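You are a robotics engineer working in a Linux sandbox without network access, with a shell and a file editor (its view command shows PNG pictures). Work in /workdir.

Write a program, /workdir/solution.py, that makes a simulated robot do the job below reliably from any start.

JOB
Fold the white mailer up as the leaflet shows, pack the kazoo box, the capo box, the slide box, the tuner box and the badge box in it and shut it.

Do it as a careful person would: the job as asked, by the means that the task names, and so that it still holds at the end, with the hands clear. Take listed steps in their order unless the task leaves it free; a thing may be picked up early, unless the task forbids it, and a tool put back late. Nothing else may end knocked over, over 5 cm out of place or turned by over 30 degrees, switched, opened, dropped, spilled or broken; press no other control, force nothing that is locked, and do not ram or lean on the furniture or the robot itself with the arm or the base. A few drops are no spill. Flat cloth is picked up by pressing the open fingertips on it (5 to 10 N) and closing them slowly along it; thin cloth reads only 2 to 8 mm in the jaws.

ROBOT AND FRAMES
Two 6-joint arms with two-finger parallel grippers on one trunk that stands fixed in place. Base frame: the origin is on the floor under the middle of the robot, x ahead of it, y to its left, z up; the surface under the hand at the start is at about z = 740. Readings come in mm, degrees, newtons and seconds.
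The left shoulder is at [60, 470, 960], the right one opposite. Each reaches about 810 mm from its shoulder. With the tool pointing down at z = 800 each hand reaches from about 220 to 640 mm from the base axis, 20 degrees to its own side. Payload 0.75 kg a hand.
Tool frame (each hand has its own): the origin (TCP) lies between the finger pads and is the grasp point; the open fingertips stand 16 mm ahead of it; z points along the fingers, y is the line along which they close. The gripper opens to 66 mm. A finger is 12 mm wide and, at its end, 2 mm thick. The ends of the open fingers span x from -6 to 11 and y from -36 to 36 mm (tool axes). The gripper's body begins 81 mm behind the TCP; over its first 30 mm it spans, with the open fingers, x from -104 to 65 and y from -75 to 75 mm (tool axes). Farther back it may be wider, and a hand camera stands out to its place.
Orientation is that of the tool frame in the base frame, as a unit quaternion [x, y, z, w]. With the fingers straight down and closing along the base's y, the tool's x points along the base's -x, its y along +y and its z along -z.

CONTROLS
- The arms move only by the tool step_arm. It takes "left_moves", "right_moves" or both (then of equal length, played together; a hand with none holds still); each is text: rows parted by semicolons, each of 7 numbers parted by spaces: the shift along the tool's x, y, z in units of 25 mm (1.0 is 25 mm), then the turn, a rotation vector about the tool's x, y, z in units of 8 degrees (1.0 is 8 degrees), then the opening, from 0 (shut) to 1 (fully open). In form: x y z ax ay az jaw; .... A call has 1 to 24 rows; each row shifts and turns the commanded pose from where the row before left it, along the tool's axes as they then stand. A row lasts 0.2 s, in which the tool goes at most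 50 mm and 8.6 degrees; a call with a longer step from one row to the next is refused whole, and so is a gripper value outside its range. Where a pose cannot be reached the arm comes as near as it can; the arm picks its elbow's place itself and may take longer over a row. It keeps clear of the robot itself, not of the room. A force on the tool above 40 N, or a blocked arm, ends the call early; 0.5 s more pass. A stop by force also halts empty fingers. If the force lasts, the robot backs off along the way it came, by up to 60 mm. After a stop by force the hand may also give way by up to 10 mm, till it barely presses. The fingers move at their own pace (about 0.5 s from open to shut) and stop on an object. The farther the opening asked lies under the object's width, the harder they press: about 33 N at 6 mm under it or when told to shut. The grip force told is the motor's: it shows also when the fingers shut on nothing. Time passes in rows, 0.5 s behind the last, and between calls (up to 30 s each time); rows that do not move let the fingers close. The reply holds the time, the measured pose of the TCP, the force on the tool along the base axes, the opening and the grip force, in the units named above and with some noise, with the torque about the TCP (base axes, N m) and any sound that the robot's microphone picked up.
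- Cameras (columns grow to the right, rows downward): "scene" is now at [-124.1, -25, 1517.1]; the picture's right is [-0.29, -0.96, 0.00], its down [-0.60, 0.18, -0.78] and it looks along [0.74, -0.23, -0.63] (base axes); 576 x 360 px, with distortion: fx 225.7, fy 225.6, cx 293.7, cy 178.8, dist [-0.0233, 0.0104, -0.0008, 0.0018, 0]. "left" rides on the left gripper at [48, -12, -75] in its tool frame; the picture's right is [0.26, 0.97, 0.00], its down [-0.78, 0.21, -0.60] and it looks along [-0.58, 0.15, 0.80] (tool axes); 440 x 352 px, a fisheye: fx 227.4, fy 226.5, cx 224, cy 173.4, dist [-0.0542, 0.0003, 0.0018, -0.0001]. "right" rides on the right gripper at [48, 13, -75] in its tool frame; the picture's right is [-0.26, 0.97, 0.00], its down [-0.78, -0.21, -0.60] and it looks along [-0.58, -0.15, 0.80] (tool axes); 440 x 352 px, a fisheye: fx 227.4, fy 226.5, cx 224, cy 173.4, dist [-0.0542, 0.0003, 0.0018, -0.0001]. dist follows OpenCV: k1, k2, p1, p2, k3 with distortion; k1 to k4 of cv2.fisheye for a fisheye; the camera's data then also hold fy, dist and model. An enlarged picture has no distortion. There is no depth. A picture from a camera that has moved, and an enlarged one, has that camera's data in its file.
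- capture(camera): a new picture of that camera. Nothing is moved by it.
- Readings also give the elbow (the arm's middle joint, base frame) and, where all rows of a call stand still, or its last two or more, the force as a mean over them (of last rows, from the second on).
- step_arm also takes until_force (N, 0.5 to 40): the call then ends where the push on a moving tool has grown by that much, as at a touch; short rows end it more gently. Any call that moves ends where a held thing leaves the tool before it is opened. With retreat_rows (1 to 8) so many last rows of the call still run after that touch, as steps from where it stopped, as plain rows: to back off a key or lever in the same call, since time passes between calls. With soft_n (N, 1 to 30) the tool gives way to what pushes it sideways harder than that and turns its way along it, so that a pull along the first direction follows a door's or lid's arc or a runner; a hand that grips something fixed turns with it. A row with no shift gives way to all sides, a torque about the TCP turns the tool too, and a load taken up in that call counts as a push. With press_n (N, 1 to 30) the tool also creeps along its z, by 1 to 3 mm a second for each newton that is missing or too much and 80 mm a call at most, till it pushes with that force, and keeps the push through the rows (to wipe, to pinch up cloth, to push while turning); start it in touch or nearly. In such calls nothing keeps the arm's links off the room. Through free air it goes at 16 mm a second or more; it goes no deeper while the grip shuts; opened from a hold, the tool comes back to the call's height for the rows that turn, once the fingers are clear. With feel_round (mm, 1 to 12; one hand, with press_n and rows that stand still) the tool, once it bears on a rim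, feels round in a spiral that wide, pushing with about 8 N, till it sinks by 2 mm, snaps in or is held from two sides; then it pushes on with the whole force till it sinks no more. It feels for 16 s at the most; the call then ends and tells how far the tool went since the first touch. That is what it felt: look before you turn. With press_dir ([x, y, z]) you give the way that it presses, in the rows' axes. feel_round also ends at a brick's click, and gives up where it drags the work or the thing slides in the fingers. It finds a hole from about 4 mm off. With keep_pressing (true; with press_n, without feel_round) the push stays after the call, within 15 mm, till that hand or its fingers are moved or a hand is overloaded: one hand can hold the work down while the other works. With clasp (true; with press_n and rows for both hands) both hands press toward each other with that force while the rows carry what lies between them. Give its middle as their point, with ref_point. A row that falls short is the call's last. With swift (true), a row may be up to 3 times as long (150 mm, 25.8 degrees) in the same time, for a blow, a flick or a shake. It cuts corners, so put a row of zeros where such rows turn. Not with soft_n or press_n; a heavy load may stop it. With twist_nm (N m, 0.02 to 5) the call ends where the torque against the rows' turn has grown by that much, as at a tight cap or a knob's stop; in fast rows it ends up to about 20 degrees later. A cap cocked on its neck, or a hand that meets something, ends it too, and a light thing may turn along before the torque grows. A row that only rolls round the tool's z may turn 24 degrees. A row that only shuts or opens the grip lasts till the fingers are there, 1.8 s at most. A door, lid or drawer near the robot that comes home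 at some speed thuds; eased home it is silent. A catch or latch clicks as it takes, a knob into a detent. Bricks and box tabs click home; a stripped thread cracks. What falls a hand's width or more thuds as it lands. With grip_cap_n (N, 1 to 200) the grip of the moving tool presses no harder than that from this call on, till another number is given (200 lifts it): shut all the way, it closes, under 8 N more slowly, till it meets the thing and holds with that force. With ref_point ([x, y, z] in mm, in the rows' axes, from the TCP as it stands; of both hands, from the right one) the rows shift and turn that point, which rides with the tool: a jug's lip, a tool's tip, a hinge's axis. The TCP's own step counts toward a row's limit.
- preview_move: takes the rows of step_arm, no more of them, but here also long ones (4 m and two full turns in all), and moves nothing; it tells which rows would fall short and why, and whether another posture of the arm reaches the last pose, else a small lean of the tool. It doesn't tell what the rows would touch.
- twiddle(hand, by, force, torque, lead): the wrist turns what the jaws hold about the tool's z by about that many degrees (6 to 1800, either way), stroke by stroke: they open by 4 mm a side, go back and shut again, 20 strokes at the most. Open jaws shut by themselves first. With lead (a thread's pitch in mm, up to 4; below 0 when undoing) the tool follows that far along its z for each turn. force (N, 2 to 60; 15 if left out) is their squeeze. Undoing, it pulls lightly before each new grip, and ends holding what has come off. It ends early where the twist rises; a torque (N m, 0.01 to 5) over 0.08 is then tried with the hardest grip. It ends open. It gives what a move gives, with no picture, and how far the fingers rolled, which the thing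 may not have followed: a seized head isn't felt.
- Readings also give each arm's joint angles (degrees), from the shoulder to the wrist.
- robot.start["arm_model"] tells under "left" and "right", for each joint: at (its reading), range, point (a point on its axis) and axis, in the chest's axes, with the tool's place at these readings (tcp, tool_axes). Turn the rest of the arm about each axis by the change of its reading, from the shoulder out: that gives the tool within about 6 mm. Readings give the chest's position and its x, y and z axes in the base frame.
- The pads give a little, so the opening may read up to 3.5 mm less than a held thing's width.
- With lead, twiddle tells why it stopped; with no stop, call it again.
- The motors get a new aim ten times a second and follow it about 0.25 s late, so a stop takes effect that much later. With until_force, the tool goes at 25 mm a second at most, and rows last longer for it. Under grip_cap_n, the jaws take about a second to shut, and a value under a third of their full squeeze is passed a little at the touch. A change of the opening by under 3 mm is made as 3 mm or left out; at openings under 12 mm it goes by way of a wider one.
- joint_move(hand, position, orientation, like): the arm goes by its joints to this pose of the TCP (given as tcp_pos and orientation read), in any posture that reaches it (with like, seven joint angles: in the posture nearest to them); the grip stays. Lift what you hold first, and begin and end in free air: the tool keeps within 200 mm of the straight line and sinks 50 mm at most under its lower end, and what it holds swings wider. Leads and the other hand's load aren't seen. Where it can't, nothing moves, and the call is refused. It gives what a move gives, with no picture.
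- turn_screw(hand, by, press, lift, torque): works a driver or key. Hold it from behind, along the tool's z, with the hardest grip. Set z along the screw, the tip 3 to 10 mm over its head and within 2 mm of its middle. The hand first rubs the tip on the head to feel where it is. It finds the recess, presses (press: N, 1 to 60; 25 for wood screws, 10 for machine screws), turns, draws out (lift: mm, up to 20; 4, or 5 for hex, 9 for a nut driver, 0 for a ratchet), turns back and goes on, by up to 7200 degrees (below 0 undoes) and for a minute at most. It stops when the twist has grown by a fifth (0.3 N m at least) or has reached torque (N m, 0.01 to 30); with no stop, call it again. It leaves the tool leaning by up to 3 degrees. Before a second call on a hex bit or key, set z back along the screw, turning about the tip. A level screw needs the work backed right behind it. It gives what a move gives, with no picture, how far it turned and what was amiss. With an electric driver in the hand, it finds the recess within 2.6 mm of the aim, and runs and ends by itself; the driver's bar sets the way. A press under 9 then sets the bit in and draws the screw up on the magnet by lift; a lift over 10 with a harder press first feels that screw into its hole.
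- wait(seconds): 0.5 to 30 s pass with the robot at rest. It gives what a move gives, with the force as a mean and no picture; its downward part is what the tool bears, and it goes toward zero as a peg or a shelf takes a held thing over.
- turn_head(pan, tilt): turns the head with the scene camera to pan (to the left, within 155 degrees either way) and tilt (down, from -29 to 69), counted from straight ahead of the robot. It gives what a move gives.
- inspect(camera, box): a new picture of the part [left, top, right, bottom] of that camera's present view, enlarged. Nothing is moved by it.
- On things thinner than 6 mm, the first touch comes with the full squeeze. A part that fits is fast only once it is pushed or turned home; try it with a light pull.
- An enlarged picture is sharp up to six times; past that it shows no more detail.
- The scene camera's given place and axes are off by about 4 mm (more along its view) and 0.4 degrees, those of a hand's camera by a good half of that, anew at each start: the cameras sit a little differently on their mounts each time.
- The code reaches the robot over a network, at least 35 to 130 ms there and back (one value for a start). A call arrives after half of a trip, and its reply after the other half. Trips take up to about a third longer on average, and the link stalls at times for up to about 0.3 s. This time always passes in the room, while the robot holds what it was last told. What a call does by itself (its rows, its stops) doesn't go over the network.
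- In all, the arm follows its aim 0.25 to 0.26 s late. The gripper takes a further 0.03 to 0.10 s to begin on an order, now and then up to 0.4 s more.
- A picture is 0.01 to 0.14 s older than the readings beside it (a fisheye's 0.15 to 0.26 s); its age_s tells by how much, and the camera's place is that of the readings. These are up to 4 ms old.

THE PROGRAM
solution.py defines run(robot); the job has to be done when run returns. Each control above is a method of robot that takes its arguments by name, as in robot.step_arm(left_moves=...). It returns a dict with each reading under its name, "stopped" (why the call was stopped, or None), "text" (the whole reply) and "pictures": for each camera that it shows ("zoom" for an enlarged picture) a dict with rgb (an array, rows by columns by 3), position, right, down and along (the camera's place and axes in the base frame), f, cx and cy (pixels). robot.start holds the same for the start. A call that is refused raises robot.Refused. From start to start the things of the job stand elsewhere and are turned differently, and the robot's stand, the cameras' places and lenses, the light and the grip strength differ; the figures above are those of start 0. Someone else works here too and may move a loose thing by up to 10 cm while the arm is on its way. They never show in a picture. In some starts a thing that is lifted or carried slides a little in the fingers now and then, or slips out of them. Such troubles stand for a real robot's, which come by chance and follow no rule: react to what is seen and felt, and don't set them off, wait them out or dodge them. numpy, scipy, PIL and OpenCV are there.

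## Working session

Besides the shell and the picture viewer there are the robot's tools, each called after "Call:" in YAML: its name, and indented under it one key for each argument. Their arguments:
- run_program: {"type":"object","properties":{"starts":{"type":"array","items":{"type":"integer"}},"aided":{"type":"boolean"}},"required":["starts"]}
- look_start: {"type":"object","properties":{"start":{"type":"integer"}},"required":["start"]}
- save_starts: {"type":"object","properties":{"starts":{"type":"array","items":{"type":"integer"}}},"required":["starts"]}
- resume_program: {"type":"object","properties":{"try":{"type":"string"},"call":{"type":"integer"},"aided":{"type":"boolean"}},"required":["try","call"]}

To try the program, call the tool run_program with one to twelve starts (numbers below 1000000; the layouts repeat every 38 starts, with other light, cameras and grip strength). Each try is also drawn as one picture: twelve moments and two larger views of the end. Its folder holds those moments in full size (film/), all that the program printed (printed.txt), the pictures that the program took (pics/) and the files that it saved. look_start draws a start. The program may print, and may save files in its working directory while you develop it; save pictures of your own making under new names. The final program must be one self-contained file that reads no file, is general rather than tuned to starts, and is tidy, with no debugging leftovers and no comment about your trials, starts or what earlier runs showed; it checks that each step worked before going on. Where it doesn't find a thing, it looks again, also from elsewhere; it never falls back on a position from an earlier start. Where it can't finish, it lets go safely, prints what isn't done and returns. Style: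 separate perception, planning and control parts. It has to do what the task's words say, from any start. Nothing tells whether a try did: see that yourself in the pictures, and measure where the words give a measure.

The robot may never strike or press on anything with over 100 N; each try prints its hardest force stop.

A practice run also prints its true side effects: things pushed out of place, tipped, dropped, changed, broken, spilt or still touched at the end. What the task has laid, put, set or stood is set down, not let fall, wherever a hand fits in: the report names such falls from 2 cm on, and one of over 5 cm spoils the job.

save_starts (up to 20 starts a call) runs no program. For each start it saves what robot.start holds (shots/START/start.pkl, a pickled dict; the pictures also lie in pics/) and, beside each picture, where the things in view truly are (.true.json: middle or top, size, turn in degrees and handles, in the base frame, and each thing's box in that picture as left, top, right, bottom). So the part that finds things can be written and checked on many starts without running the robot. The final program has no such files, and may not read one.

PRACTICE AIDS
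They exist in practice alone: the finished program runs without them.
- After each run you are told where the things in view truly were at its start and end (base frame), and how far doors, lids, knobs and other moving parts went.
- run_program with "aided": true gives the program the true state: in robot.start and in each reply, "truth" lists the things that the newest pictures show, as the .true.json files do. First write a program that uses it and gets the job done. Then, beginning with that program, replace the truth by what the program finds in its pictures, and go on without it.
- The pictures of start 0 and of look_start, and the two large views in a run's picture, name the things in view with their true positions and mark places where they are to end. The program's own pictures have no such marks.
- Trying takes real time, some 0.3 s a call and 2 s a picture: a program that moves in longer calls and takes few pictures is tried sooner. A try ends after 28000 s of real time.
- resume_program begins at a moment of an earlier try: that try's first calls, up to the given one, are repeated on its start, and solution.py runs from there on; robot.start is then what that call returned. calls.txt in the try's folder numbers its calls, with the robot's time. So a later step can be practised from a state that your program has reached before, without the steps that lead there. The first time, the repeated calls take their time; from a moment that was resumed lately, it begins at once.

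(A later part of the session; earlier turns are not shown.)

```bash
cd /workdir; cat src/d1_pictures.py
```

```text
# ======================================================================================================
# Perception: pictures
# ======================================================================================================

def stated_pose(picture):
    u, _, v = np.linalg.svd(np.array([picture['right'], picture['down'], picture['along']]).T)
    return frame(u @ v, picture['position'])


def sample(image, pixels):
    """Bilinear samples of an image at any array of (column, row) places."""
    flat = np.asarray(pixels, np.float32).reshape(-1, 2)
    padded = np.vstack([flat, np.zeros((-len(flat) % 1024, 2), np.float32)]).reshape(-1, 1024, 2)
    values = cv2.remap(image, padded, None, cv2.INTER_LINEAR, borderMode=cv2.BORDER_REPLICATE)
    return values.reshape((-1,) + image.shape[2:])[:len(flat)].reshape(pixels.shape[:-1] + image.shape[2:])


class Shot:
    """A picture with its lens and the best known pose of its camera."""

    def __init__(self, picture, correction=np.eye(4)):
        self.picture = picture
        self.rgb = picture['rgb'].astype(np.float32)
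        self.pose = stated_pose(picture) @ correction
        self.size = np.array(self.rgb.shape[1::-1])

    def project(self, points, pose=None):
        """Pixels of points, as seen from the camera's pose or from other poses."""
        lens = self.picture
        x, y, z = np.moveaxis(apply(inverse(self.pose if pose is None else pose), points), -1, 0)
        if lens.get('model') == 'fisheye':
            r = np.hypot(x, y) + 1e-9
            angle = np.arctan2(r, z)
            scale = angle * np.polyval([*lens['dist'][3::-1], 1], angle ** 2) / r
            a, b = x * scale, y * scale
        else:
            a, b = x / np.maximum(z, 1), y / np.maximum(z, 1)
            if lens.get('model') == 'radial':
                k1, k2, p1, p2, k3 = lens['dist']
                r2 = a * a + b * b
                scale = np.polyval([k3, k2, k1, 1], r2)
                a, b = (a * scale + 2 * p1 * a * b + p2 * (r2 + 2 * a * a),
                        b * scale + 2 * p2 * a * b + p1 * (r2 + 2 * b * b))
        return np.stack([lens['f'] * a + lens['cx'], lens.get('fy', lens['f']) * b + lens['cy']], -1)

    def holds(self, pixels, border=3):
        return ((pixels > border) & (pixels < self.size - 1 - border)).all(-1)

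    def cross_directions(self, points, tangents, pose=None):
        """Pixels of points on edges, and the unit normals of those edges in the picture."""
        pixels = self.project(points, pose)
        along = unit(self.project(points + tangents, pose) - pixels)
        return pixels, along[..., ::-1] * [1, -1]


class EdgeMap:
    """How clearly a picture shows an edge of a given direction at each pixel, from 0 to 1."""
    DIRECTIONS = 12

    def __init__(self, shot, faint=0.02):
        self.shot = shot
        logarithm = cv2.GaussianBlur(np.log(shot.rgb + 25), (0, 0), 0.7)
        gx, gy = (cv2.Sobel(logarithm, cv2.CV_32F, *order, scale=1 / 8) for order in ((1, 0), (0, 1)))
        channels = []
        for angle in np.arange(self.DIRECTIONS) * 180 / self.DIRECTIONS:
            c, s = float(cosd(angle)), float(sind(angle))
            kernel = cv2.warpAffine(np.pad(np.ones((7, 1), np.float32) / 7, ((0, 0), (3, 3))),
                                    cv2.getRotationMatrix2D((3, 3), -angle, 1), (7, 7))
            across, along = (norm(cv2.filter2D(g, -1, kernel)) / 3 ** 0.5 for g in (gx * c + gy * s, gy * c - gx * s))
            strength = np.maximum(across - 1.5 * along, 0)
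            channels.append(strength ** 2 / (strength ** 2 + faint ** 2))
        self.layers = {0: np.stack(channels, -1)}

    def layer(self, slack):
        """The map with every edge smeared over slack pixels."""
        if slack not in self.layers:
            disc = cv2.getStructuringElement(cv2.MORPH_ELLIPSE, (2 * (slack // 2) + 1,) * 2)
            self.layers[slack] = cv2.GaussianBlur(cv2.dilate(self.layers[0], disc), (0, 0), slack / 2)
        return self.layers[slack]

    def evidence(self, points, tangents, slack=0):
        pixels, normals = self.shot.cross_directions(points, tangents)
        direction = np.rint(atand(normals[..., 1], normals[..., 0]) * self.DIRECTIONS / 180).astype(int)
        u, v = np.moveaxis(np.rint(np.clip(pixels, 0, self.shot.size - 1)).astype(int), -1, 0)
        return self.layer(slack)[v, u, direction % self.DIRECTIONS] * self.shot.holds(pixels, 1)


def in_batches(function, rows, size=2000):
    return np.concatenate([function(rows[i:i + size]) for i in range(0, len(rows), size)])


# ======================================================================================================
# Perception: the flat blank, which also serves to calibrate the cameras and arms
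# ======================================================================================================

BLANK_RIM, BLANK_NORMALS = rim_samples(BLANK_OUTLINE, 6, 14)
CELL = 5.0
MAP_X, MAP_Y = np.arange(0, 1200, CELL), np.arange(-1100, 700, CELL)


def top_view(shot, z=TABLE):
    """The picture spread out over the map of the table; black where it does not reach."""
    pixels = shot.project(grid(MAP_X, MAP_Y, [z])).reshape(len(MAP_X), len(MAP_Y), 2)
    smooth = cv2.GaussianBlur(shot.rgb, (0, 0), shot.picture['f'] / 600)
    return sample(smooth, pixels) * shot.holds(pixels, 1)[..., None]


def map_cells(points):
    """Row and column of points in the map of the table."""
    return (np.asarray(points)[..., :2] - [MAP_X[0], MAP_Y[0]]) / CELL


def map_mask(polygon):
    mask = np.zeros((len(MAP_X), len(MAP_Y)), np.uint8)
    return cv2.fillPoly(mask, [np.rint(map_cells(polygon)[:, ::-1]).astype(np.int32)], 1) > 0


def find_blank(shot):
    """The rough place of the flat blank, and how well its shape fits there (1 is perfect)."""
    paleness = top_view(shot).min(2)
    white = np.percentile(paleness[:160, 40:260], 96)
    votes = np.clip((paleness / white - 0.7) * 6, -1, 1).astype(np.float32)
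    votes[paleness < 0.25 * white] = -0.3
    reach, best = 80, (-1, None)
    votes = np.pad(votes, reach, constant_values=-0.3)
    for yaw in range(0, 360, 3):
        corners = np.array(BLANK_OUTLINE) @ spin(2, yaw)[:2, :2].T / CELL + reach
        shape = cv2.fillPoly(np.zeros((2 * reach + 1,) * 2, np.float32), [np.rint(corners[:, ::-1]).astype(np.int32)], 1)
        inner, halo = cv2.erode(shape, np.ones((9, 9))), cv2.dilate(shape, np.ones((9, 9))) - shape
        template = (shape / shape.sum() + (shape - inner) / (shape - inner).sum() - 2 * halo / halo.sum()) / 4
        _, fit, _, (column, row) = cv2.minMaxLoc(cv2.matchTemplate(votes, template, cv2.TM_CCORR))
        if fit > best[0]:
            best = fit, np.array([MAP_X[row], MAP_Y[column], yaw])
    return best[1], best[0]


@dataclass
class Sighting:
    """Points of the blank's rim, and the lines in a picture on which they were seen."""
    shot: Shot
    points: np.ndarray
    pixels: np.ndarray
    normals: np.ndarray

    def misfit(self, camera, bloom=0.0):
        return ((self.shot.project(self.points, camera) - self.pixels) * self.normals).sum(1) + bloom


def trace_blank(shot, camera, blank, reach):
    """Looks up to reach pixels to either side of the expected rim for the step from white to the table."""
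    points, outward = apply(blank, BLANK_RIM + Z * CARD), BLANK_NORMALS @ blank[:3, :3].T
    pixels, normals = shot.cross_directions(points, np.cross(outward, Z), camera)
    normals *= np.sign(((shot.project(points + outward, camera) - pixels) * normals).sum(1))[:, None]
    steps = np.arange(-reach - 3, reach + 3.01, 0.5)
    colours = sample(shot.rgb, pixels[:, None] + normals[:, None] * steps[:, None])
    pale, white = colours.min(2), np.percentile(shot.rgb.min(2), 97)
    drop = (pale[:, :-12] + pale[:, 2:-10] + pale[:, 4:-8] - pale[:, 8:-4] - pale[:, 10:-2] - pale[:, 12:]) / 3
    merit = np.minimum(drop, 2.5 * (pale[:, 5:-7] - pale[:, 7:-5])) * (1 - 0.3 * np.abs(steps[6:-6]) / reach)
    merit *= (pale[:, 1:-11] > 0.6 * white) & (colours[:, 11:-1].max(2) > 0.26 * white)
    best = merit.argmax(1)
    profile = np.take_along_axis(pale, best[:, None] + np.arange(1, 12), 1)
    whiteness = (profile[:, 1:-1] - profile[:, -1:]) / (profile[:, :1] - profile[:, -1:] + 1e-3)
    offset = steps[best + 6] + (np.clip(whiteness, 0, 1).sum(1) - 4.5) / 2
    ahead = unit(apply(inverse(camera), points))[:, 2] > 0.55
    keep = (merit.max(1) > 0.15 * white) & shot.holds(pixels, 5) & ahead
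    return Sighting(shot, points[keep], (pixels + normals * offset[:, None])[keep], normals[keep])


def aim_at_blank(shot, camera, blank):
    """The turn of the camera about itself at which the blank's rim parts white from darker best."""
    poses = camera @ frame(turn(grid(span(-10, 10, 1), span(-10, 10, 1), span(-6, 6, 3))))
    rim, outward = apply(blank, BLANK_RIM[::2] + Z * CARD), BLANK_NORMALS[::2] @ blank[:3, :3].T
    pale = cv2.GaussianBlur(shot.rgb.min(2), (0, 0), 2)
    pale = np.maximum(pale, 0.45 * np.percentile(pale, 97))
    inside, outside = shot.project(rim - 6 * outward, poses), shot.project(rim + 6 * outward, poses)
    return poses[((sample(pale, inside) - sample(pale, outside)) * shot.holds(outside)).sum(1).argmax()]


def fit_camera(shot, camera, blank, reaches):
    """The camera's pose from the blank's rim, and the share of the rim's points that agree with it."""
    for reach in reaches:
        sighting = trace_blank(shot, camera, blank, reach)
        if len(sighting.points) < 20:
            return camera, 0.0
        x = robust_fit(lambda x: sighting.misfit(camera @ nudge(x), x[6]), [10] * 3 + [2] * 3 + [0.3], 0.12 * reach)
        camera = camera @ nudge(x)
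    return camera, float(np.sum(np.abs(sighting.misfit(camera, x[6])) < 0.8)) / len(BLANK_RIM)


def level_scene_camera(shot, place):
    """The blank's exact place, and the correction of the scene camera's pose that lays it on the table."""
    camera, share = fit_camera(shot, shot.pose, lying(place), (16, 10, 6, 4, 3))
    sighting = trace_blank(shot, camera, lying(place), 3)

    def residuals(x):
        return sighting.misfit(lying(place) @ inverse(lying(place + x[6:9])) @ shot.pose @ nudge(x), x[9])

    x = np.zeros(10)
    for softness in (30, 3, 0.5):
        x = robust_fit(residuals, [3, 3, 5, 0.5, 0.5, 0.5, 100, 100, 30, 0.5], softness, x)
    return place + x[6:9], nudge(x), share


class ArmCalibration:
    """Finds an arm's joint offsets from what its hand camera sees of the flat blank."""
    SPREAD = [3] * 6 + [5] * 3 + [2.5] * 3 + [0.4] * 3 + [0.4]

    def __init__(self, hand, blank):
        self.hand, self.blank = hand, blank
        self.x = np.zeros(len(self.SPREAD))     # joint offsets, displacement, the camera's seat, bloom
        self.views, self.sightings = [], []

    @property
    def kinematics(self):
        return Kinematics(self.hand, self.x[:6].copy(), self.x[6:9].copy())

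    def camera(self, x, q, mount):
        return Kinematics(self.hand, x[:6], x[6:9]).pose(q) @ mount @ nudge(x[9:15])

    def add(self, shot, q, mount):
        """Takes in a picture, if the blank is found in it."""
        camera = aim_at_blank(shot, self.camera(self.x, q, mount), self.blank)
        camera, share = fit_camera(shot, camera, self.blank, (16, 10, 6, 4, 3, 3))
        sighting = trace_blank(shot, camera, self.blank, 3)
        if share > 0.2 and share * len(BLANK_RIM) > 0.8 * len(sighting.points):
            self.views.append((q, mount))
            self.sightings.append(sighting)
            self.solve((20, 4, 1))

    def residuals(self, x):
        return np.concatenate([s.misfit(self.camera(x, *view), x[15]) for s, view in zip(self.sightings, self.views)])

    def solve(self, softnesses):
        for softness in softnesses:
            self.x = robust_fit(self.residuals, self.SPREAD, softness, self.x, 2)

    def error(self):
        """The typical misfit in pixels."""
        return float(np.median(np.abs(self.residuals(self.x)))) if self.views else np.inf


# ======================================================================================================
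# Perception: the table and what else stands on it
# ======================================================================================================

@dataclass
class Survey:
    table: np.ndarray       # masks over the map
    clutter: np.ndarray
    board: np.ndarray
    leaflet: np.ndarray     # place


def wire_samples(corners, step):
    """Points and tangents along a line through the corners."""
    corners = np.array(corners, float)
    pieces = [(a + unit(b - a) * s, unit(b - a)) for a, b in zip(corners, corners[1:])
              for s in span(step / 3, norm(b - a) - step / 3, step)]
    return np.array([p for p, _ in pieces]), np.array([t for _, t in pieces])


def find_leaflet(shot):
    """The place at which the frame of the standing leaflet best meets edges, with a pale face within."""
    face = LEAFLET_FACE
    points, tangents = wire_samples([*face, face[0]], 30)
    inner = face.mean(0) + 0.85 * (points[::2] - face.mean(0))
    edges, colours = EdgeMap(shot, 0.04), cv2.GaussianBlur(shot.rgb, (0, 0), 2)
    pale = np.clip((2 * colours.min(2) - colours.max(2)) / 90, 0, 1)

    def merit(places, slack):
        poses = lying(places)
        rim = edges.evidence(apply(poses, points), apply(frame(poses[:, :3, :3]), tangents), slack)
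        return rim.mean(1) + sample(pale, shot.project(apply(poses, inner))).mean(1)

    places = grid(span(520, 1100, 14), span(-550, 350, 14), span(-126, -54, 6))
    seeds = places[np.argsort(-in_batches(lambda p: merit(p, 6), places))[:40]]
    for step, slack in ((5, 3), (2, 0)):
        places = (seeds[:, None] + grid(*[span(-2, 2, 1)] * 3) * [step, step, step / 3]).reshape(-1, 3)
        seeds = places[np.argsort(-in_batches(lambda p: merit(p, slack), places))[:40]]
    return seeds[0]


def survey_table(shot, blank):
    """Where the green table lies, and where things other than the blank take up room on it."""
    red, green, blue = np.moveaxis(top_view(shot) + 8, 2, 0)
    felt = ndimage.binary_opening((green > 1.045 * np.maximum(red, blue)) & (green > 55), iterations=3)
    labels, count = ndimage.label(felt)
    areas = ndimage.sum(felt, labels, range(1, count + 1))
    felt = np.isin(labels, 1 + np.flatnonzero(areas > 0.08 * areas.max()))
    hull = cv2.convexHull(np.argwhere(felt).astype(np.int32))[:, 0]
    table = map_mask(hull * CELL + [MAP_X[0], MAP_Y[0]])
    coloured = (red > 1.3 * blue) & (red > 1.06 * green) | (blue > 1.22 * red) & (blue > green)
    card = ndimage.binary_dilation(map_mask(apply(blank, np.c_[BLANK_OUTLINE, np.zeros(len(BLANK_OUTLINE))])))
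    clutter = ndimage.binary_opening(coloured & table & ~card, iterations=2)
    clutter = ndimage.binary_fill_holes(ndimage.binary_closing(clutter, iterations=5))
    wood = clutter & (red > 1.3 * blue) & (red < 1.42 * green) & (green > 1.15 * blue)
    labels, count = ndimage.label(ndimage.binary_opening(wood))
    patch = labels == 1 + np.argmax(ndimage.sum(wood, labels, range(1, count + 1)))
    corners = cv2.boxPoints(cv2.minAreaRect(np.argwhere(patch).astype(np.int32)))
    board = map_mask(corners * CELL + [MAP_X[0], MAP_Y[0]])
    return Survey(table, clutter & ~ndimage.binary_dilation(board, iterations=2), board, find_leaflet(shot))
```

```bash
cd /workdir; cat src/f_control.py src/g1_job.py src/z_dev.py tools/S.py tools/t9.py tools/fake.py tools/build.py
```

```text
# ======================================================================================================
# Control: moving the soft arms
# ======================================================================================================

class Arm:
    """What an arm is meant to do, and the command that makes its soft joints do it."""

    def __init__(self, hand, reply):
        self.hand = hand
        self.kinematics = Kinematics(hand)
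        self.opening = FULL_OPENING
        self.push, self.push_at = np.zeros(3), TIP
        self.rest_at(read_joints(reply, hand))
        self.sent = self.command(self.goal)

    def rest_at(self, q):
        self.goal, self.heading, self.trim = q, np.zeros(6), np.zeros(6)

    def command(self, q):
        """Leads the wanted posture by the joints' sag and dead band, and by the give that makes the push."""
        point = apply(tool_pose(self.hand, q), self.push_at)
        give = SAG * gravity_torques(self.hand, q) - joint_torques(self.hand, q, point, self.push) / STIFFNESS
        return q - give + self.heading * (DEAD_BAND + DEAD_BAND_PER_LOAD * np.abs(give)) + self.trim

    def advance(self, q):
        self.heading = np.clip(self.heading + (q - self.goal) / 0.12, -1, 1)
        self.goal = q
        return self.command(q)

    def rows_needed(self, command):
        step = inverse(tool_pose(self.hand, self.sent)) @ tool_pose(self.hand, command)
        return int(max(norm(step[:3, 3]) / 46, norm(turn_vector(step)) / 8)) + 1

    def row(self, command, opening):
        step = inverse(tool_pose(self.hand, self.sent)) @ tool_pose(self.hand, command)
        self.sent, self.opening = command, float(np.clip(opening, 0, FULL_OPENING))
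        return ' '.join(f'{v:.5f}' for v in (*step[:3, 3] / 25, *turn_vector(step) / 8, self.opening / FULL_OPENING))


class Rig:
    """The robot, moved in true poses."""
    ROWS_PER_CALL = 24

    def __init__(self, robot):
        self.robot, self.reply = robot, robot.start
        self.arms = {hand: Arm(hand, robot.start) for hand in SIDE}
        self.clicks = 0

    def call(self, name, **arguments):
        try:
            reply = getattr(self.robot, name)(**arguments)
        except self.robot.Refused as refusal:
            raise Setback(f'{name} was refused: {refusal}') from refusal
        if 'left_tcp_pos' in reply:
            self.reply = reply
        self.clicks += str(reply.get('heard') or '').count('click')
        return reply

    def picture(self, camera, box=None):
        if box is None:
            return self.call('capture', camera=camera)['pictures'][camera]
        return self.call('inspect', camera=camera, box=[int(v) for v in box])['pictures']['zoom']

    def joints(self, hand):
        return read_joints(self.reply, hand)

    def pose(self, hand):
        return self.arms[hand].kinematics.pose(self.joints(hand))

    def goal(self, hand):
        return self.arms[hand].kinematics.pose(self.arms[hand].goal)

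    def opening(self, hand):
        return self.reply[hand + '_opening']

    def anchor(self, hand):
        """Makes the robot's commanded pose known again, after a stop has changed it."""
        arm = self.arms[hand]
        arm.push = np.zeros(3)
        arm.rest_at(self.joints(hand))
        arm.sent = arm.command(arm.goal)
        pose = tool_pose(hand, arm.sent)
        try:
            self.call('joint_move', hand=hand, position=pose[:3, 3].tolist(), like=np.insert(arm.sent, 2, 0).tolist(),
                      orientation=Rotation.from_matrix(pose[:3, :3]).as_quat().tolist())
        except Setback:
            arm.sent = arm.goal

    def play(self, paths, openings=None, **options):
        """Plays joint paths of one or both hands together; openings gives each hand's at every step."""
        count = max(len(path) for path in paths.values())
        paths = {hand: list(path) + [path[-1]] * (count - len(path)) for hand, path in paths.items()}
        openings = {hand: np.broadcast_to((openings or {}).get(hand, self.arms[hand].opening), count) for hand in paths}
        for hand, path in paths.items():
            if not (joint_leeway(np.array(path)) > -8).all():
                raise Setback(f'the {hand} arm cannot follow the path')
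        rows, steps = {hand: [] for hand in paths}, []
        for i in range(count):
            moves = {hand: (self.arms[hand].sent, self.arms[hand].advance(path[i])) for hand, path in paths.items()}
            parts = max(self.arms[hand].rows_needed(end) for hand, (_, end) in moves.items())
            for hand, (start, end) in moves.items():
                rows[hand] += [self.arms[hand].row(q, openings[hand][i]) for q in np.linspace(start, end, parts + 1)[1:]]
            steps += [i] * parts
        for first in range(0, len(steps), self.ROWS_PER_CALL):
            moves = {hand + '_moves': ';'.join(rows[hand][first:first + self.ROWS_PER_CALL]) for hand in paths}
            reply = self.call('step_arm', **moves, **options)
            trouble = reply['stopped'] or ('out of reach' in reply['text'] and 'out of reach')
            if not trouble:
                continue
            pushes = {hand: self.arms[hand].push for hand in paths}
            for hand in paths:
                self.anchor(hand)
            if 'left the tool' not in trouble:
                raise Setback(trouble[:90])
            row = re.search(r'row (\d+)', trouble)
            done = min(steps[min(first + (int(row.group(1)) if row else 1), len(steps) - 1)], count - 1)
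            for hand in paths:
                self.arms[hand].push = pushes[hand]
            return self.play({hand: path[done:] for hand, path in paths.items()},
                             {hand: values[done:] for hand, values in openings.items()}, **options)

    def follow(self, hand, poses, opening=None, **options):
        """One row for each pose."""
        self.play({hand: self.arms[hand].kinematics.joints(np.array(poses))},
                  None if opening is None else {hand: opening}, **options)

    def line(self, hand, *goals, step=12, angle=6, opening=None):
        """Straight lines through the goals, at most step mm and angle degrees a row."""
        self.follow(hand, glide(self.goal(hand), goals, step, angle), opening)

    def lines(self, goals, step):
        """Both hands along straight lines, leaving and arriving together."""
        count = max(len(glide(self.goal(hand), [goal], step)) for hand, goal in goals.items())
        paths = {}
        for hand, goal in goals.items():
            arm = self.arms[hand]
            paths[hand] = np.linspace(arm.goal, arm.kinematics.joints(goal), count + 1)[1:]
        self.play(paths)

    def grip(self, hand, opening, force=None, rows=3):
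        cap = {} if force is None else {'grip_cap_n': force}
        self.play({hand: [self.arms[hand].goal] * rows}, {hand: opening}, **cap)

    def bear(self, hand, force, at=TIP):
        """From the next move on, the hand presses down with this force."""
        self.arms[hand].push, self.arms[hand].push_at = -force * Z, at

    def settle(self, hand, tries=2):
        """Corrects what the joints still lack of their goal."""
        arm = self.arms[hand]
        for _ in range(tries):
            miss = inverse(self.goal(hand)) @ self.pose(hand)
            if norm(apply(miss, TIP) - TIP) < 1.2 and norm(turn_vector(miss)) < 0.6:
                return
            lack = arm.goal - self.joints(hand)
            lack[np.abs(lack) < 0.06] = 0
            arm.trim = arm.trim + 0.7 * lack * (lack * arm.heading > 0.9 * np.abs(lack))
            arm.heading = np.where(lack != 0, np.sign(lack), arm.heading)
            self.play({hand: [arm.goal]})
# ======================================================================================================
# The job: getting to know the scene, and moving about in it
# ======================================================================================================

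class Workshop:
    """The robot together with all that is known of the scene."""
    HEAD_POSES = ((-12, 50), (-30, 55), (8, 55))
    CALIBRATION_VIEWS = 14

    def __init__(self, robot):
        self.rig = Rig(robot)
        self.room, self.survey = Room(), None
        self.scene, self.correction = None, np.eye(4)
        self.mailer = None

    def zoom(self, points, border=8):
        """An enlarged scene picture that holds all the points."""
        pixels = self.scene.project(np.array(points))
        low, high = pixels.min(0) - border, pixels.max(0) + border
        half = np.minimum(max(*((high - low) / self.scene.size), 1 / 6), 1) * (self.scene.size - 1) / 2
        middle = np.clip((low + high) / 2, half, self.scene.size - 1 - half)
        return Shot(self.rig.picture('scene', np.r_[middle - half, middle + half]), self.correction)

    def obstacles(self, hand):
        """Points on the mailer and on the other arm."""
        other = self.rig.arms[LEFT if hand == RIGHT else RIGHT]
        centres, radii = other.kinematics.spheres(other.goal, other.opening)
        skin = centres[:, None] + radii[:, None, None] * unit(grid(*[(-1, 0, 1)] * 3))
        card = [apply(self.mailer.pose, shell(self.mailer.angles))] if self.mailer else []
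        return np.vstack([skin.reshape(-1, 3)] + card)

    def travel(self, hand, pose, opening=None):
        """Takes a hand through free air to a pose."""
        arm = self.rig.arms[hand]
        goal = arm.kinematics.joints(pose)
        if joint_leeway(goal) < -5:
            raise Setback(f'the {hand} hand cannot reach its next pose')
        path = plan_travel(arm.kinematics, self.room, arm.goal, goal, max(arm.opening, opening or 0), self.obstacles(hand))
        arm.trim, arm.push = np.zeros(6), np.zeros(3)
        self.rig.play({hand: path}, None if opening is None else {hand: opening})

    def park(self, *hands):
        for hand in hands:
            if norm((self.rig.goal(hand) - PARKED[hand])[:3, 3]) > 40:
                self.travel(hand, PARKED[hand])

    def look_around(self):
        """Finds the blank, the table and what stands on it."""
        for hand in SIDE:
            self.rig.anchor(hand)
            self.rig.line(hand, shift(290 - self.rig.goal(hand)[0, 3], -60 * SIDE[hand], 30) @ self.rig.goal(hand), step=30)
        self.park(RIGHT, LEFT)
        for pan, tilt in self.HEAD_POSES:
            self.rig.call('turn_head', pan=pan, tilt=tilt)
            self.rig.call('wait', seconds=1)
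            self.correction = np.eye(4)
            self.scene = Shot(self.rig.picture('scene'))
            place, fit = find_blank(self.scene)
            if fit < 0.35:
                continue
            place, self.correction, share = level_scene_camera(self.zoom(apply(lying(place), BLANK_RIM)), place)
            if share > 0.5:
                break
        else:
            raise GiveUp('the flat mailer was not found')
        self.scene = Shot(self.scene.picture, self.correction)
        self.mailer = Mailer(place)
        overview = self.zoom(grid((200, 900), (-950, 500), [TABLE]).tolist() + [[1000, -200, 1050]], 0)
        self.survey = survey_table(overview, self.mailer.pose)
        self.room = Room(self.survey)

    def calibrate(self, hand):
        """Learns where an arm's tool really is, from views of the flat blank."""
        rig, arm = self.rig, self.rig.arms[hand]
        mount = inverse(read_pose(rig.robot.start, hand)) @ stated_pose(rig.robot.start['pictures'][hand])
        calibration = ArmCalibration(hand, self.mailer.pose)
        for q in plan_calibration(arm.kinematics, self.room, self.mailer.pose, mount, self.CALIBRATION_VIEWS):
            self.travel(hand, arm.kinematics.pose(q), FULL_OPENING)
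            rig.call('wait', seconds=0.5)
            shot = Shot(rig.picture(hand))
            q = rig.joints(hand)
            calibration.add(shot, q, inverse(read_pose(rig.reply, hand)) @ shot.pose)
        arm.kinematics = calibration.kinematics
        self.park(hand)
        return calibration
import pickle, os, time
np.set_printoptions(suppress=True, linewidth=200, precision=1)
DEV = {'n': 0, 'truth': {}, 'fresh': [], 'log': []}
_call = Rig.call
def _counted(self, name, **k):
    DEV['n'] += 1
    r = _call(self, name, **k)
    for p in (r.get('pictures') or {}).values(): p['call'] = DEV['n']
    if r.get('truth'):
        DEV['fresh'] = [t['name'] for t in r['truth']]; DEV['truth'].update({t['name']: t for t in r['truth']})
    if r.get('stopped') or 'out of reach' in r.get('text', ''):
        print('  STOP call', DEV['n'], (r.get('stopped') or [l for l in r['text'].split('\n') if 'out of reach' in l][0])[:150])
    return r
Rig.call = _counted

def picklable():
    import sys, types
    m = types.ModuleType('<run_path>'); m.__dict__.update(globals()); sys.modules['<run_path>'] = m

def stage_a(robot):
    picklable()
    w = Workshop(robot); w.look_around(); out = {'place': w.mailer.place, 'corr': w.correction, 'survey': w.survey, 'scene': w.scene.picture}
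    for h in (RIGHT, LEFT):
        c = w.calibrate(h); out[h] = c.x, c.views, [s.shot.picture['call'] for s in c.sightings]
        print(h, len(c.views), '%.2f' % c.error(), c.x)
        arm = w.rig.arms[h]; tips = []
        for y in ((-130, 60) if h == RIGHT else (-175,)):
            lean = 0 if h == RIGHT else 40
            P = [w.mailer.pose @ pointing(np.array([20, y, 12.]), np.array([0, sind(lean), -cosd(lean)]), s * v) for v in (X, Y) for s in (1, -1)]
            P = P[:2] if h == LEFT or y < 0 else P[2:]
            e = ease(arm.kinematics, w.room, np.array(P)[:, None])
            if e.max() < 0: continue
            P = P[e.argmax()]; w.travel(h, shift(z=50) @ P, 66); w.rig.line(h, P); w.rig.settle(h)
            s = w.zoom([apply(P, TIP)]); tips.append((s.picture['call'], w.rig.pose(h), w.rig.opening(h))); w.rig.line(h, shift(z=50) @ P)
        out[h + ' tips'] = tips; w.park(h)
    pickle.dump(out, open('a.pkl', 'wb')); print('calls', DEV['n'], w.rig.reply['t'])
"""from S import *: everything in src, plus helpers"""
import sys,glob,os,pickle,json,time
for _f in sorted(glob.glob('/workdir/src/*.py')): exec(compile(open(_f).read(),_f,'exec'),globals())
from mont import mont
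np.set_printoptions(suppress=True,linewidth=200,precision=1)
def start(s):
    d=pickle.load(open(f'/workdir/shots/{s}/start.pkl','rb')); T={}
    for c in ('left','right','scene'):
        for t in json.load(open(f'/workdir/shots/{s}/pics/000_{c}.true.json'))['things']: T[t['name']]=t
    return d,T
def pic(f):
    p=json.load(open(f[:-3]+'json')); p['rgb']=cv2.imread(f)[...,::-1].copy(); return p
def dots(im,uv,c=(0,0,255),k=1):
    for u in np.reshape(uv,(-1,2)):
        if np.isfinite(u).all() and abs(u).max()<1e4: cv2.circle(im,(int(round(((u[0]+.5)*k-.5)*8)),int(round(((u[1]+.5)*k-.5)*8))),5,c,-1,cv2.LINE_AA,3)
def show_survey(shot,place,sv,label):
    im=(255*(top_view(shot)/255)**.7).astype('u1')[...,::-1].copy()
    for m,c in ((sv.table,(255,255,0)),(sv.clutter,(0,0,255)),(sv.board,(255,0,0)),(map_mask(apply(lying(place),np.c_[BLANK_OUTLINE,np.zeros(len(BLANK_OUTLINE))])),(255,0,255))):
        im[m&~ndimage.binary_erosion(m)]=c
    f=apply(lying(sv.leaflet),LEAFLET_FACE); o=shot.pose[:3,3]; f=o+(f-o)*((740-o[2])/(f[:,2:]-o[2]))
    cv2.polylines(im,[map_cells(f)[:,::-1].astype('i4')],True,(0,255,255))
    im=im[230:20:-1,335:15:-1].copy(); cv2.putText(im,str(label),(5,20),0,.6,(255,255,0),2); return im
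sys.modules['<run_path>']=sys.modules[__name__]
def picmap(D):
    calls=[int(l.split()[0]) for l in open(D+'calls.txt') if l.split()[-1] in('capture','inspect')]; fs=sorted(glob.glob(D+'pics/*.png'),key=lambda f:int(os.path.basename(f).split('_')[0]))
    fs=[f for f in fs if not os.path.basename(f).startswith('000')]; return dict(zip(calls[::-1],fs[::-1]))
from S import *
def room_for(s):
    d,T=start(s); sh=Shot(d['pictures']['scene']); m=T['white mailer']; p=np.array([*m['centre'][:2],m['yaw']%360]); p0,_=find_blank(sh)
    p1,C,_=level_scene_camera(sh,p0); sh=Shot(d['pictures']['scene'],C); sv=survey_table(sh,lying(p1))
    keep=ndimage.binary_opening(sv.clutter,iterations=6); y=np.meshgrid(MAP_X,MAP_Y,indexing='ij')[1]; sv.clutter=sv.clutter&((y>30)|(y<-600))
    return p1,sv
if __name__=='__main__':
  arms={h:Kinematics(h) for h in SIDE}
  for s in map(int,sys.argv[1:]):
    t=time.time(); p,sv=room_for(s); room=Room(sv); P=StationPlanner(arms,room); m=Mailer(p); out=[]
    steps=list(AGENDA)
    if P.suits('near wall',m)<P.ENOUGH and (P.suits('far wall',m)>=P.ENOUGH or (P.next_move('far wall',m) or [-99])[0]>(P.next_move('near wall',m) or [-99])[0]): steps[:2]=steps[1::-1]
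    for st in steps:
        e=P.suits(st,m)
        if e<P.ENOUGH:
            r=P.next_move(st,m)
            if r is None: out.append(f'FAIL {st} {e:.0f}')
            else: m.place=r[1]; out.append('%s:%s(%.0f,%.0f,%.0f)%.0f'%(st.replace(' ','_'),type(r[2]).__name__[0],*m.place,P.suits(st,m)))
        if st=='front wall':
            k=task_for(st,m.angles).way_merits(arms,room,m.place[None])[:,0].argmax(); m.place=m.place+np.r_[(m.pose@shift(y=-SLIDES[k])-m.pose)[:2,3],0]; out.append(f's{SLIDES[k]}')
        m.angles.update(AGENDA[st])
    print(s,p.round().astype(int),' '.join(out),'%.0fs'%(time.time()-t),flush=True)
"""a kinematic stand-in for the robot"""
from S import *
class Fake:
    class Refused(Exception): pass
    def __init__(s,st):
        s.start,s.T=start(st); s.P={h:read_pose(s.start,h) for h in SIDE}; s.rows=0; s.open={h:66. for h in SIDE}; s.sag=True
    def rep(s):
        r=dict(s.start); r['text']=''
        for h in SIDE:
            q=joint_angles(h,s.P[h]); assert np.isfinite(q).all(),('unreachable command',h); r[h+'_opening']=s.open[h]
            r[h+'_tcp_pos']=s.P[h][:3,3]; r[h+'_orientation']=Rotation.from_matrix(s.P[h][:3,:3]).as_quat(); r[h+'_joint angles']=np.insert(q,2,0)
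        r['pictures']=dict(s.start['pictures'],zoom=s.start['pictures']['scene']); return r
    def step_arm(s,**k):
        for h in SIDE:
            for row in (k.get(h+'_moves') or '').split(';'):
                if row:
                    v=np.array(row.split(),float); assert norm(v[:3])<2 and norm(v[3:6])<1.075,row
                    s.P[h]=s.P[h]@frame(turn(v[3:6]*8),v[:3]*25); s.rows+=1; s.open[h]=v[6]*66
                    q=joint_angles(h,s.P[h]); assert (q>JOINT_LOW).all() and (q<JOINT_HIGH).all(),('command beyond limits',h,q)
        return s.rep()
    def joint_move(s,hand,position,orientation,like=None):
        s.P[hand]=frame(Rotation.from_quat(orientation).as_matrix(),position); return s.rep()
    def __getattr__(s,n): return lambda **k: s.rep()
"""python3 tools/build.py [dev header lines...]: joins src/*.py into solution.py"""
import sys,glob,os
def source(dev=False):
    fs=[f for f in sorted(glob.glob('/workdir/src/*.py')) if dev or not os.path.basename(f).startswith('z')]
    return '\n\n\n'.join(open(f).read().strip('\n') for f in fs)+'\n'
if __name__=='__main__':
    dev=len(sys.argv)>1
    open('/workdir/solution.py','w').write(source(dev)+''.join('\n'+a for a in sys.argv[1:])+('\n' if dev else ''))
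```

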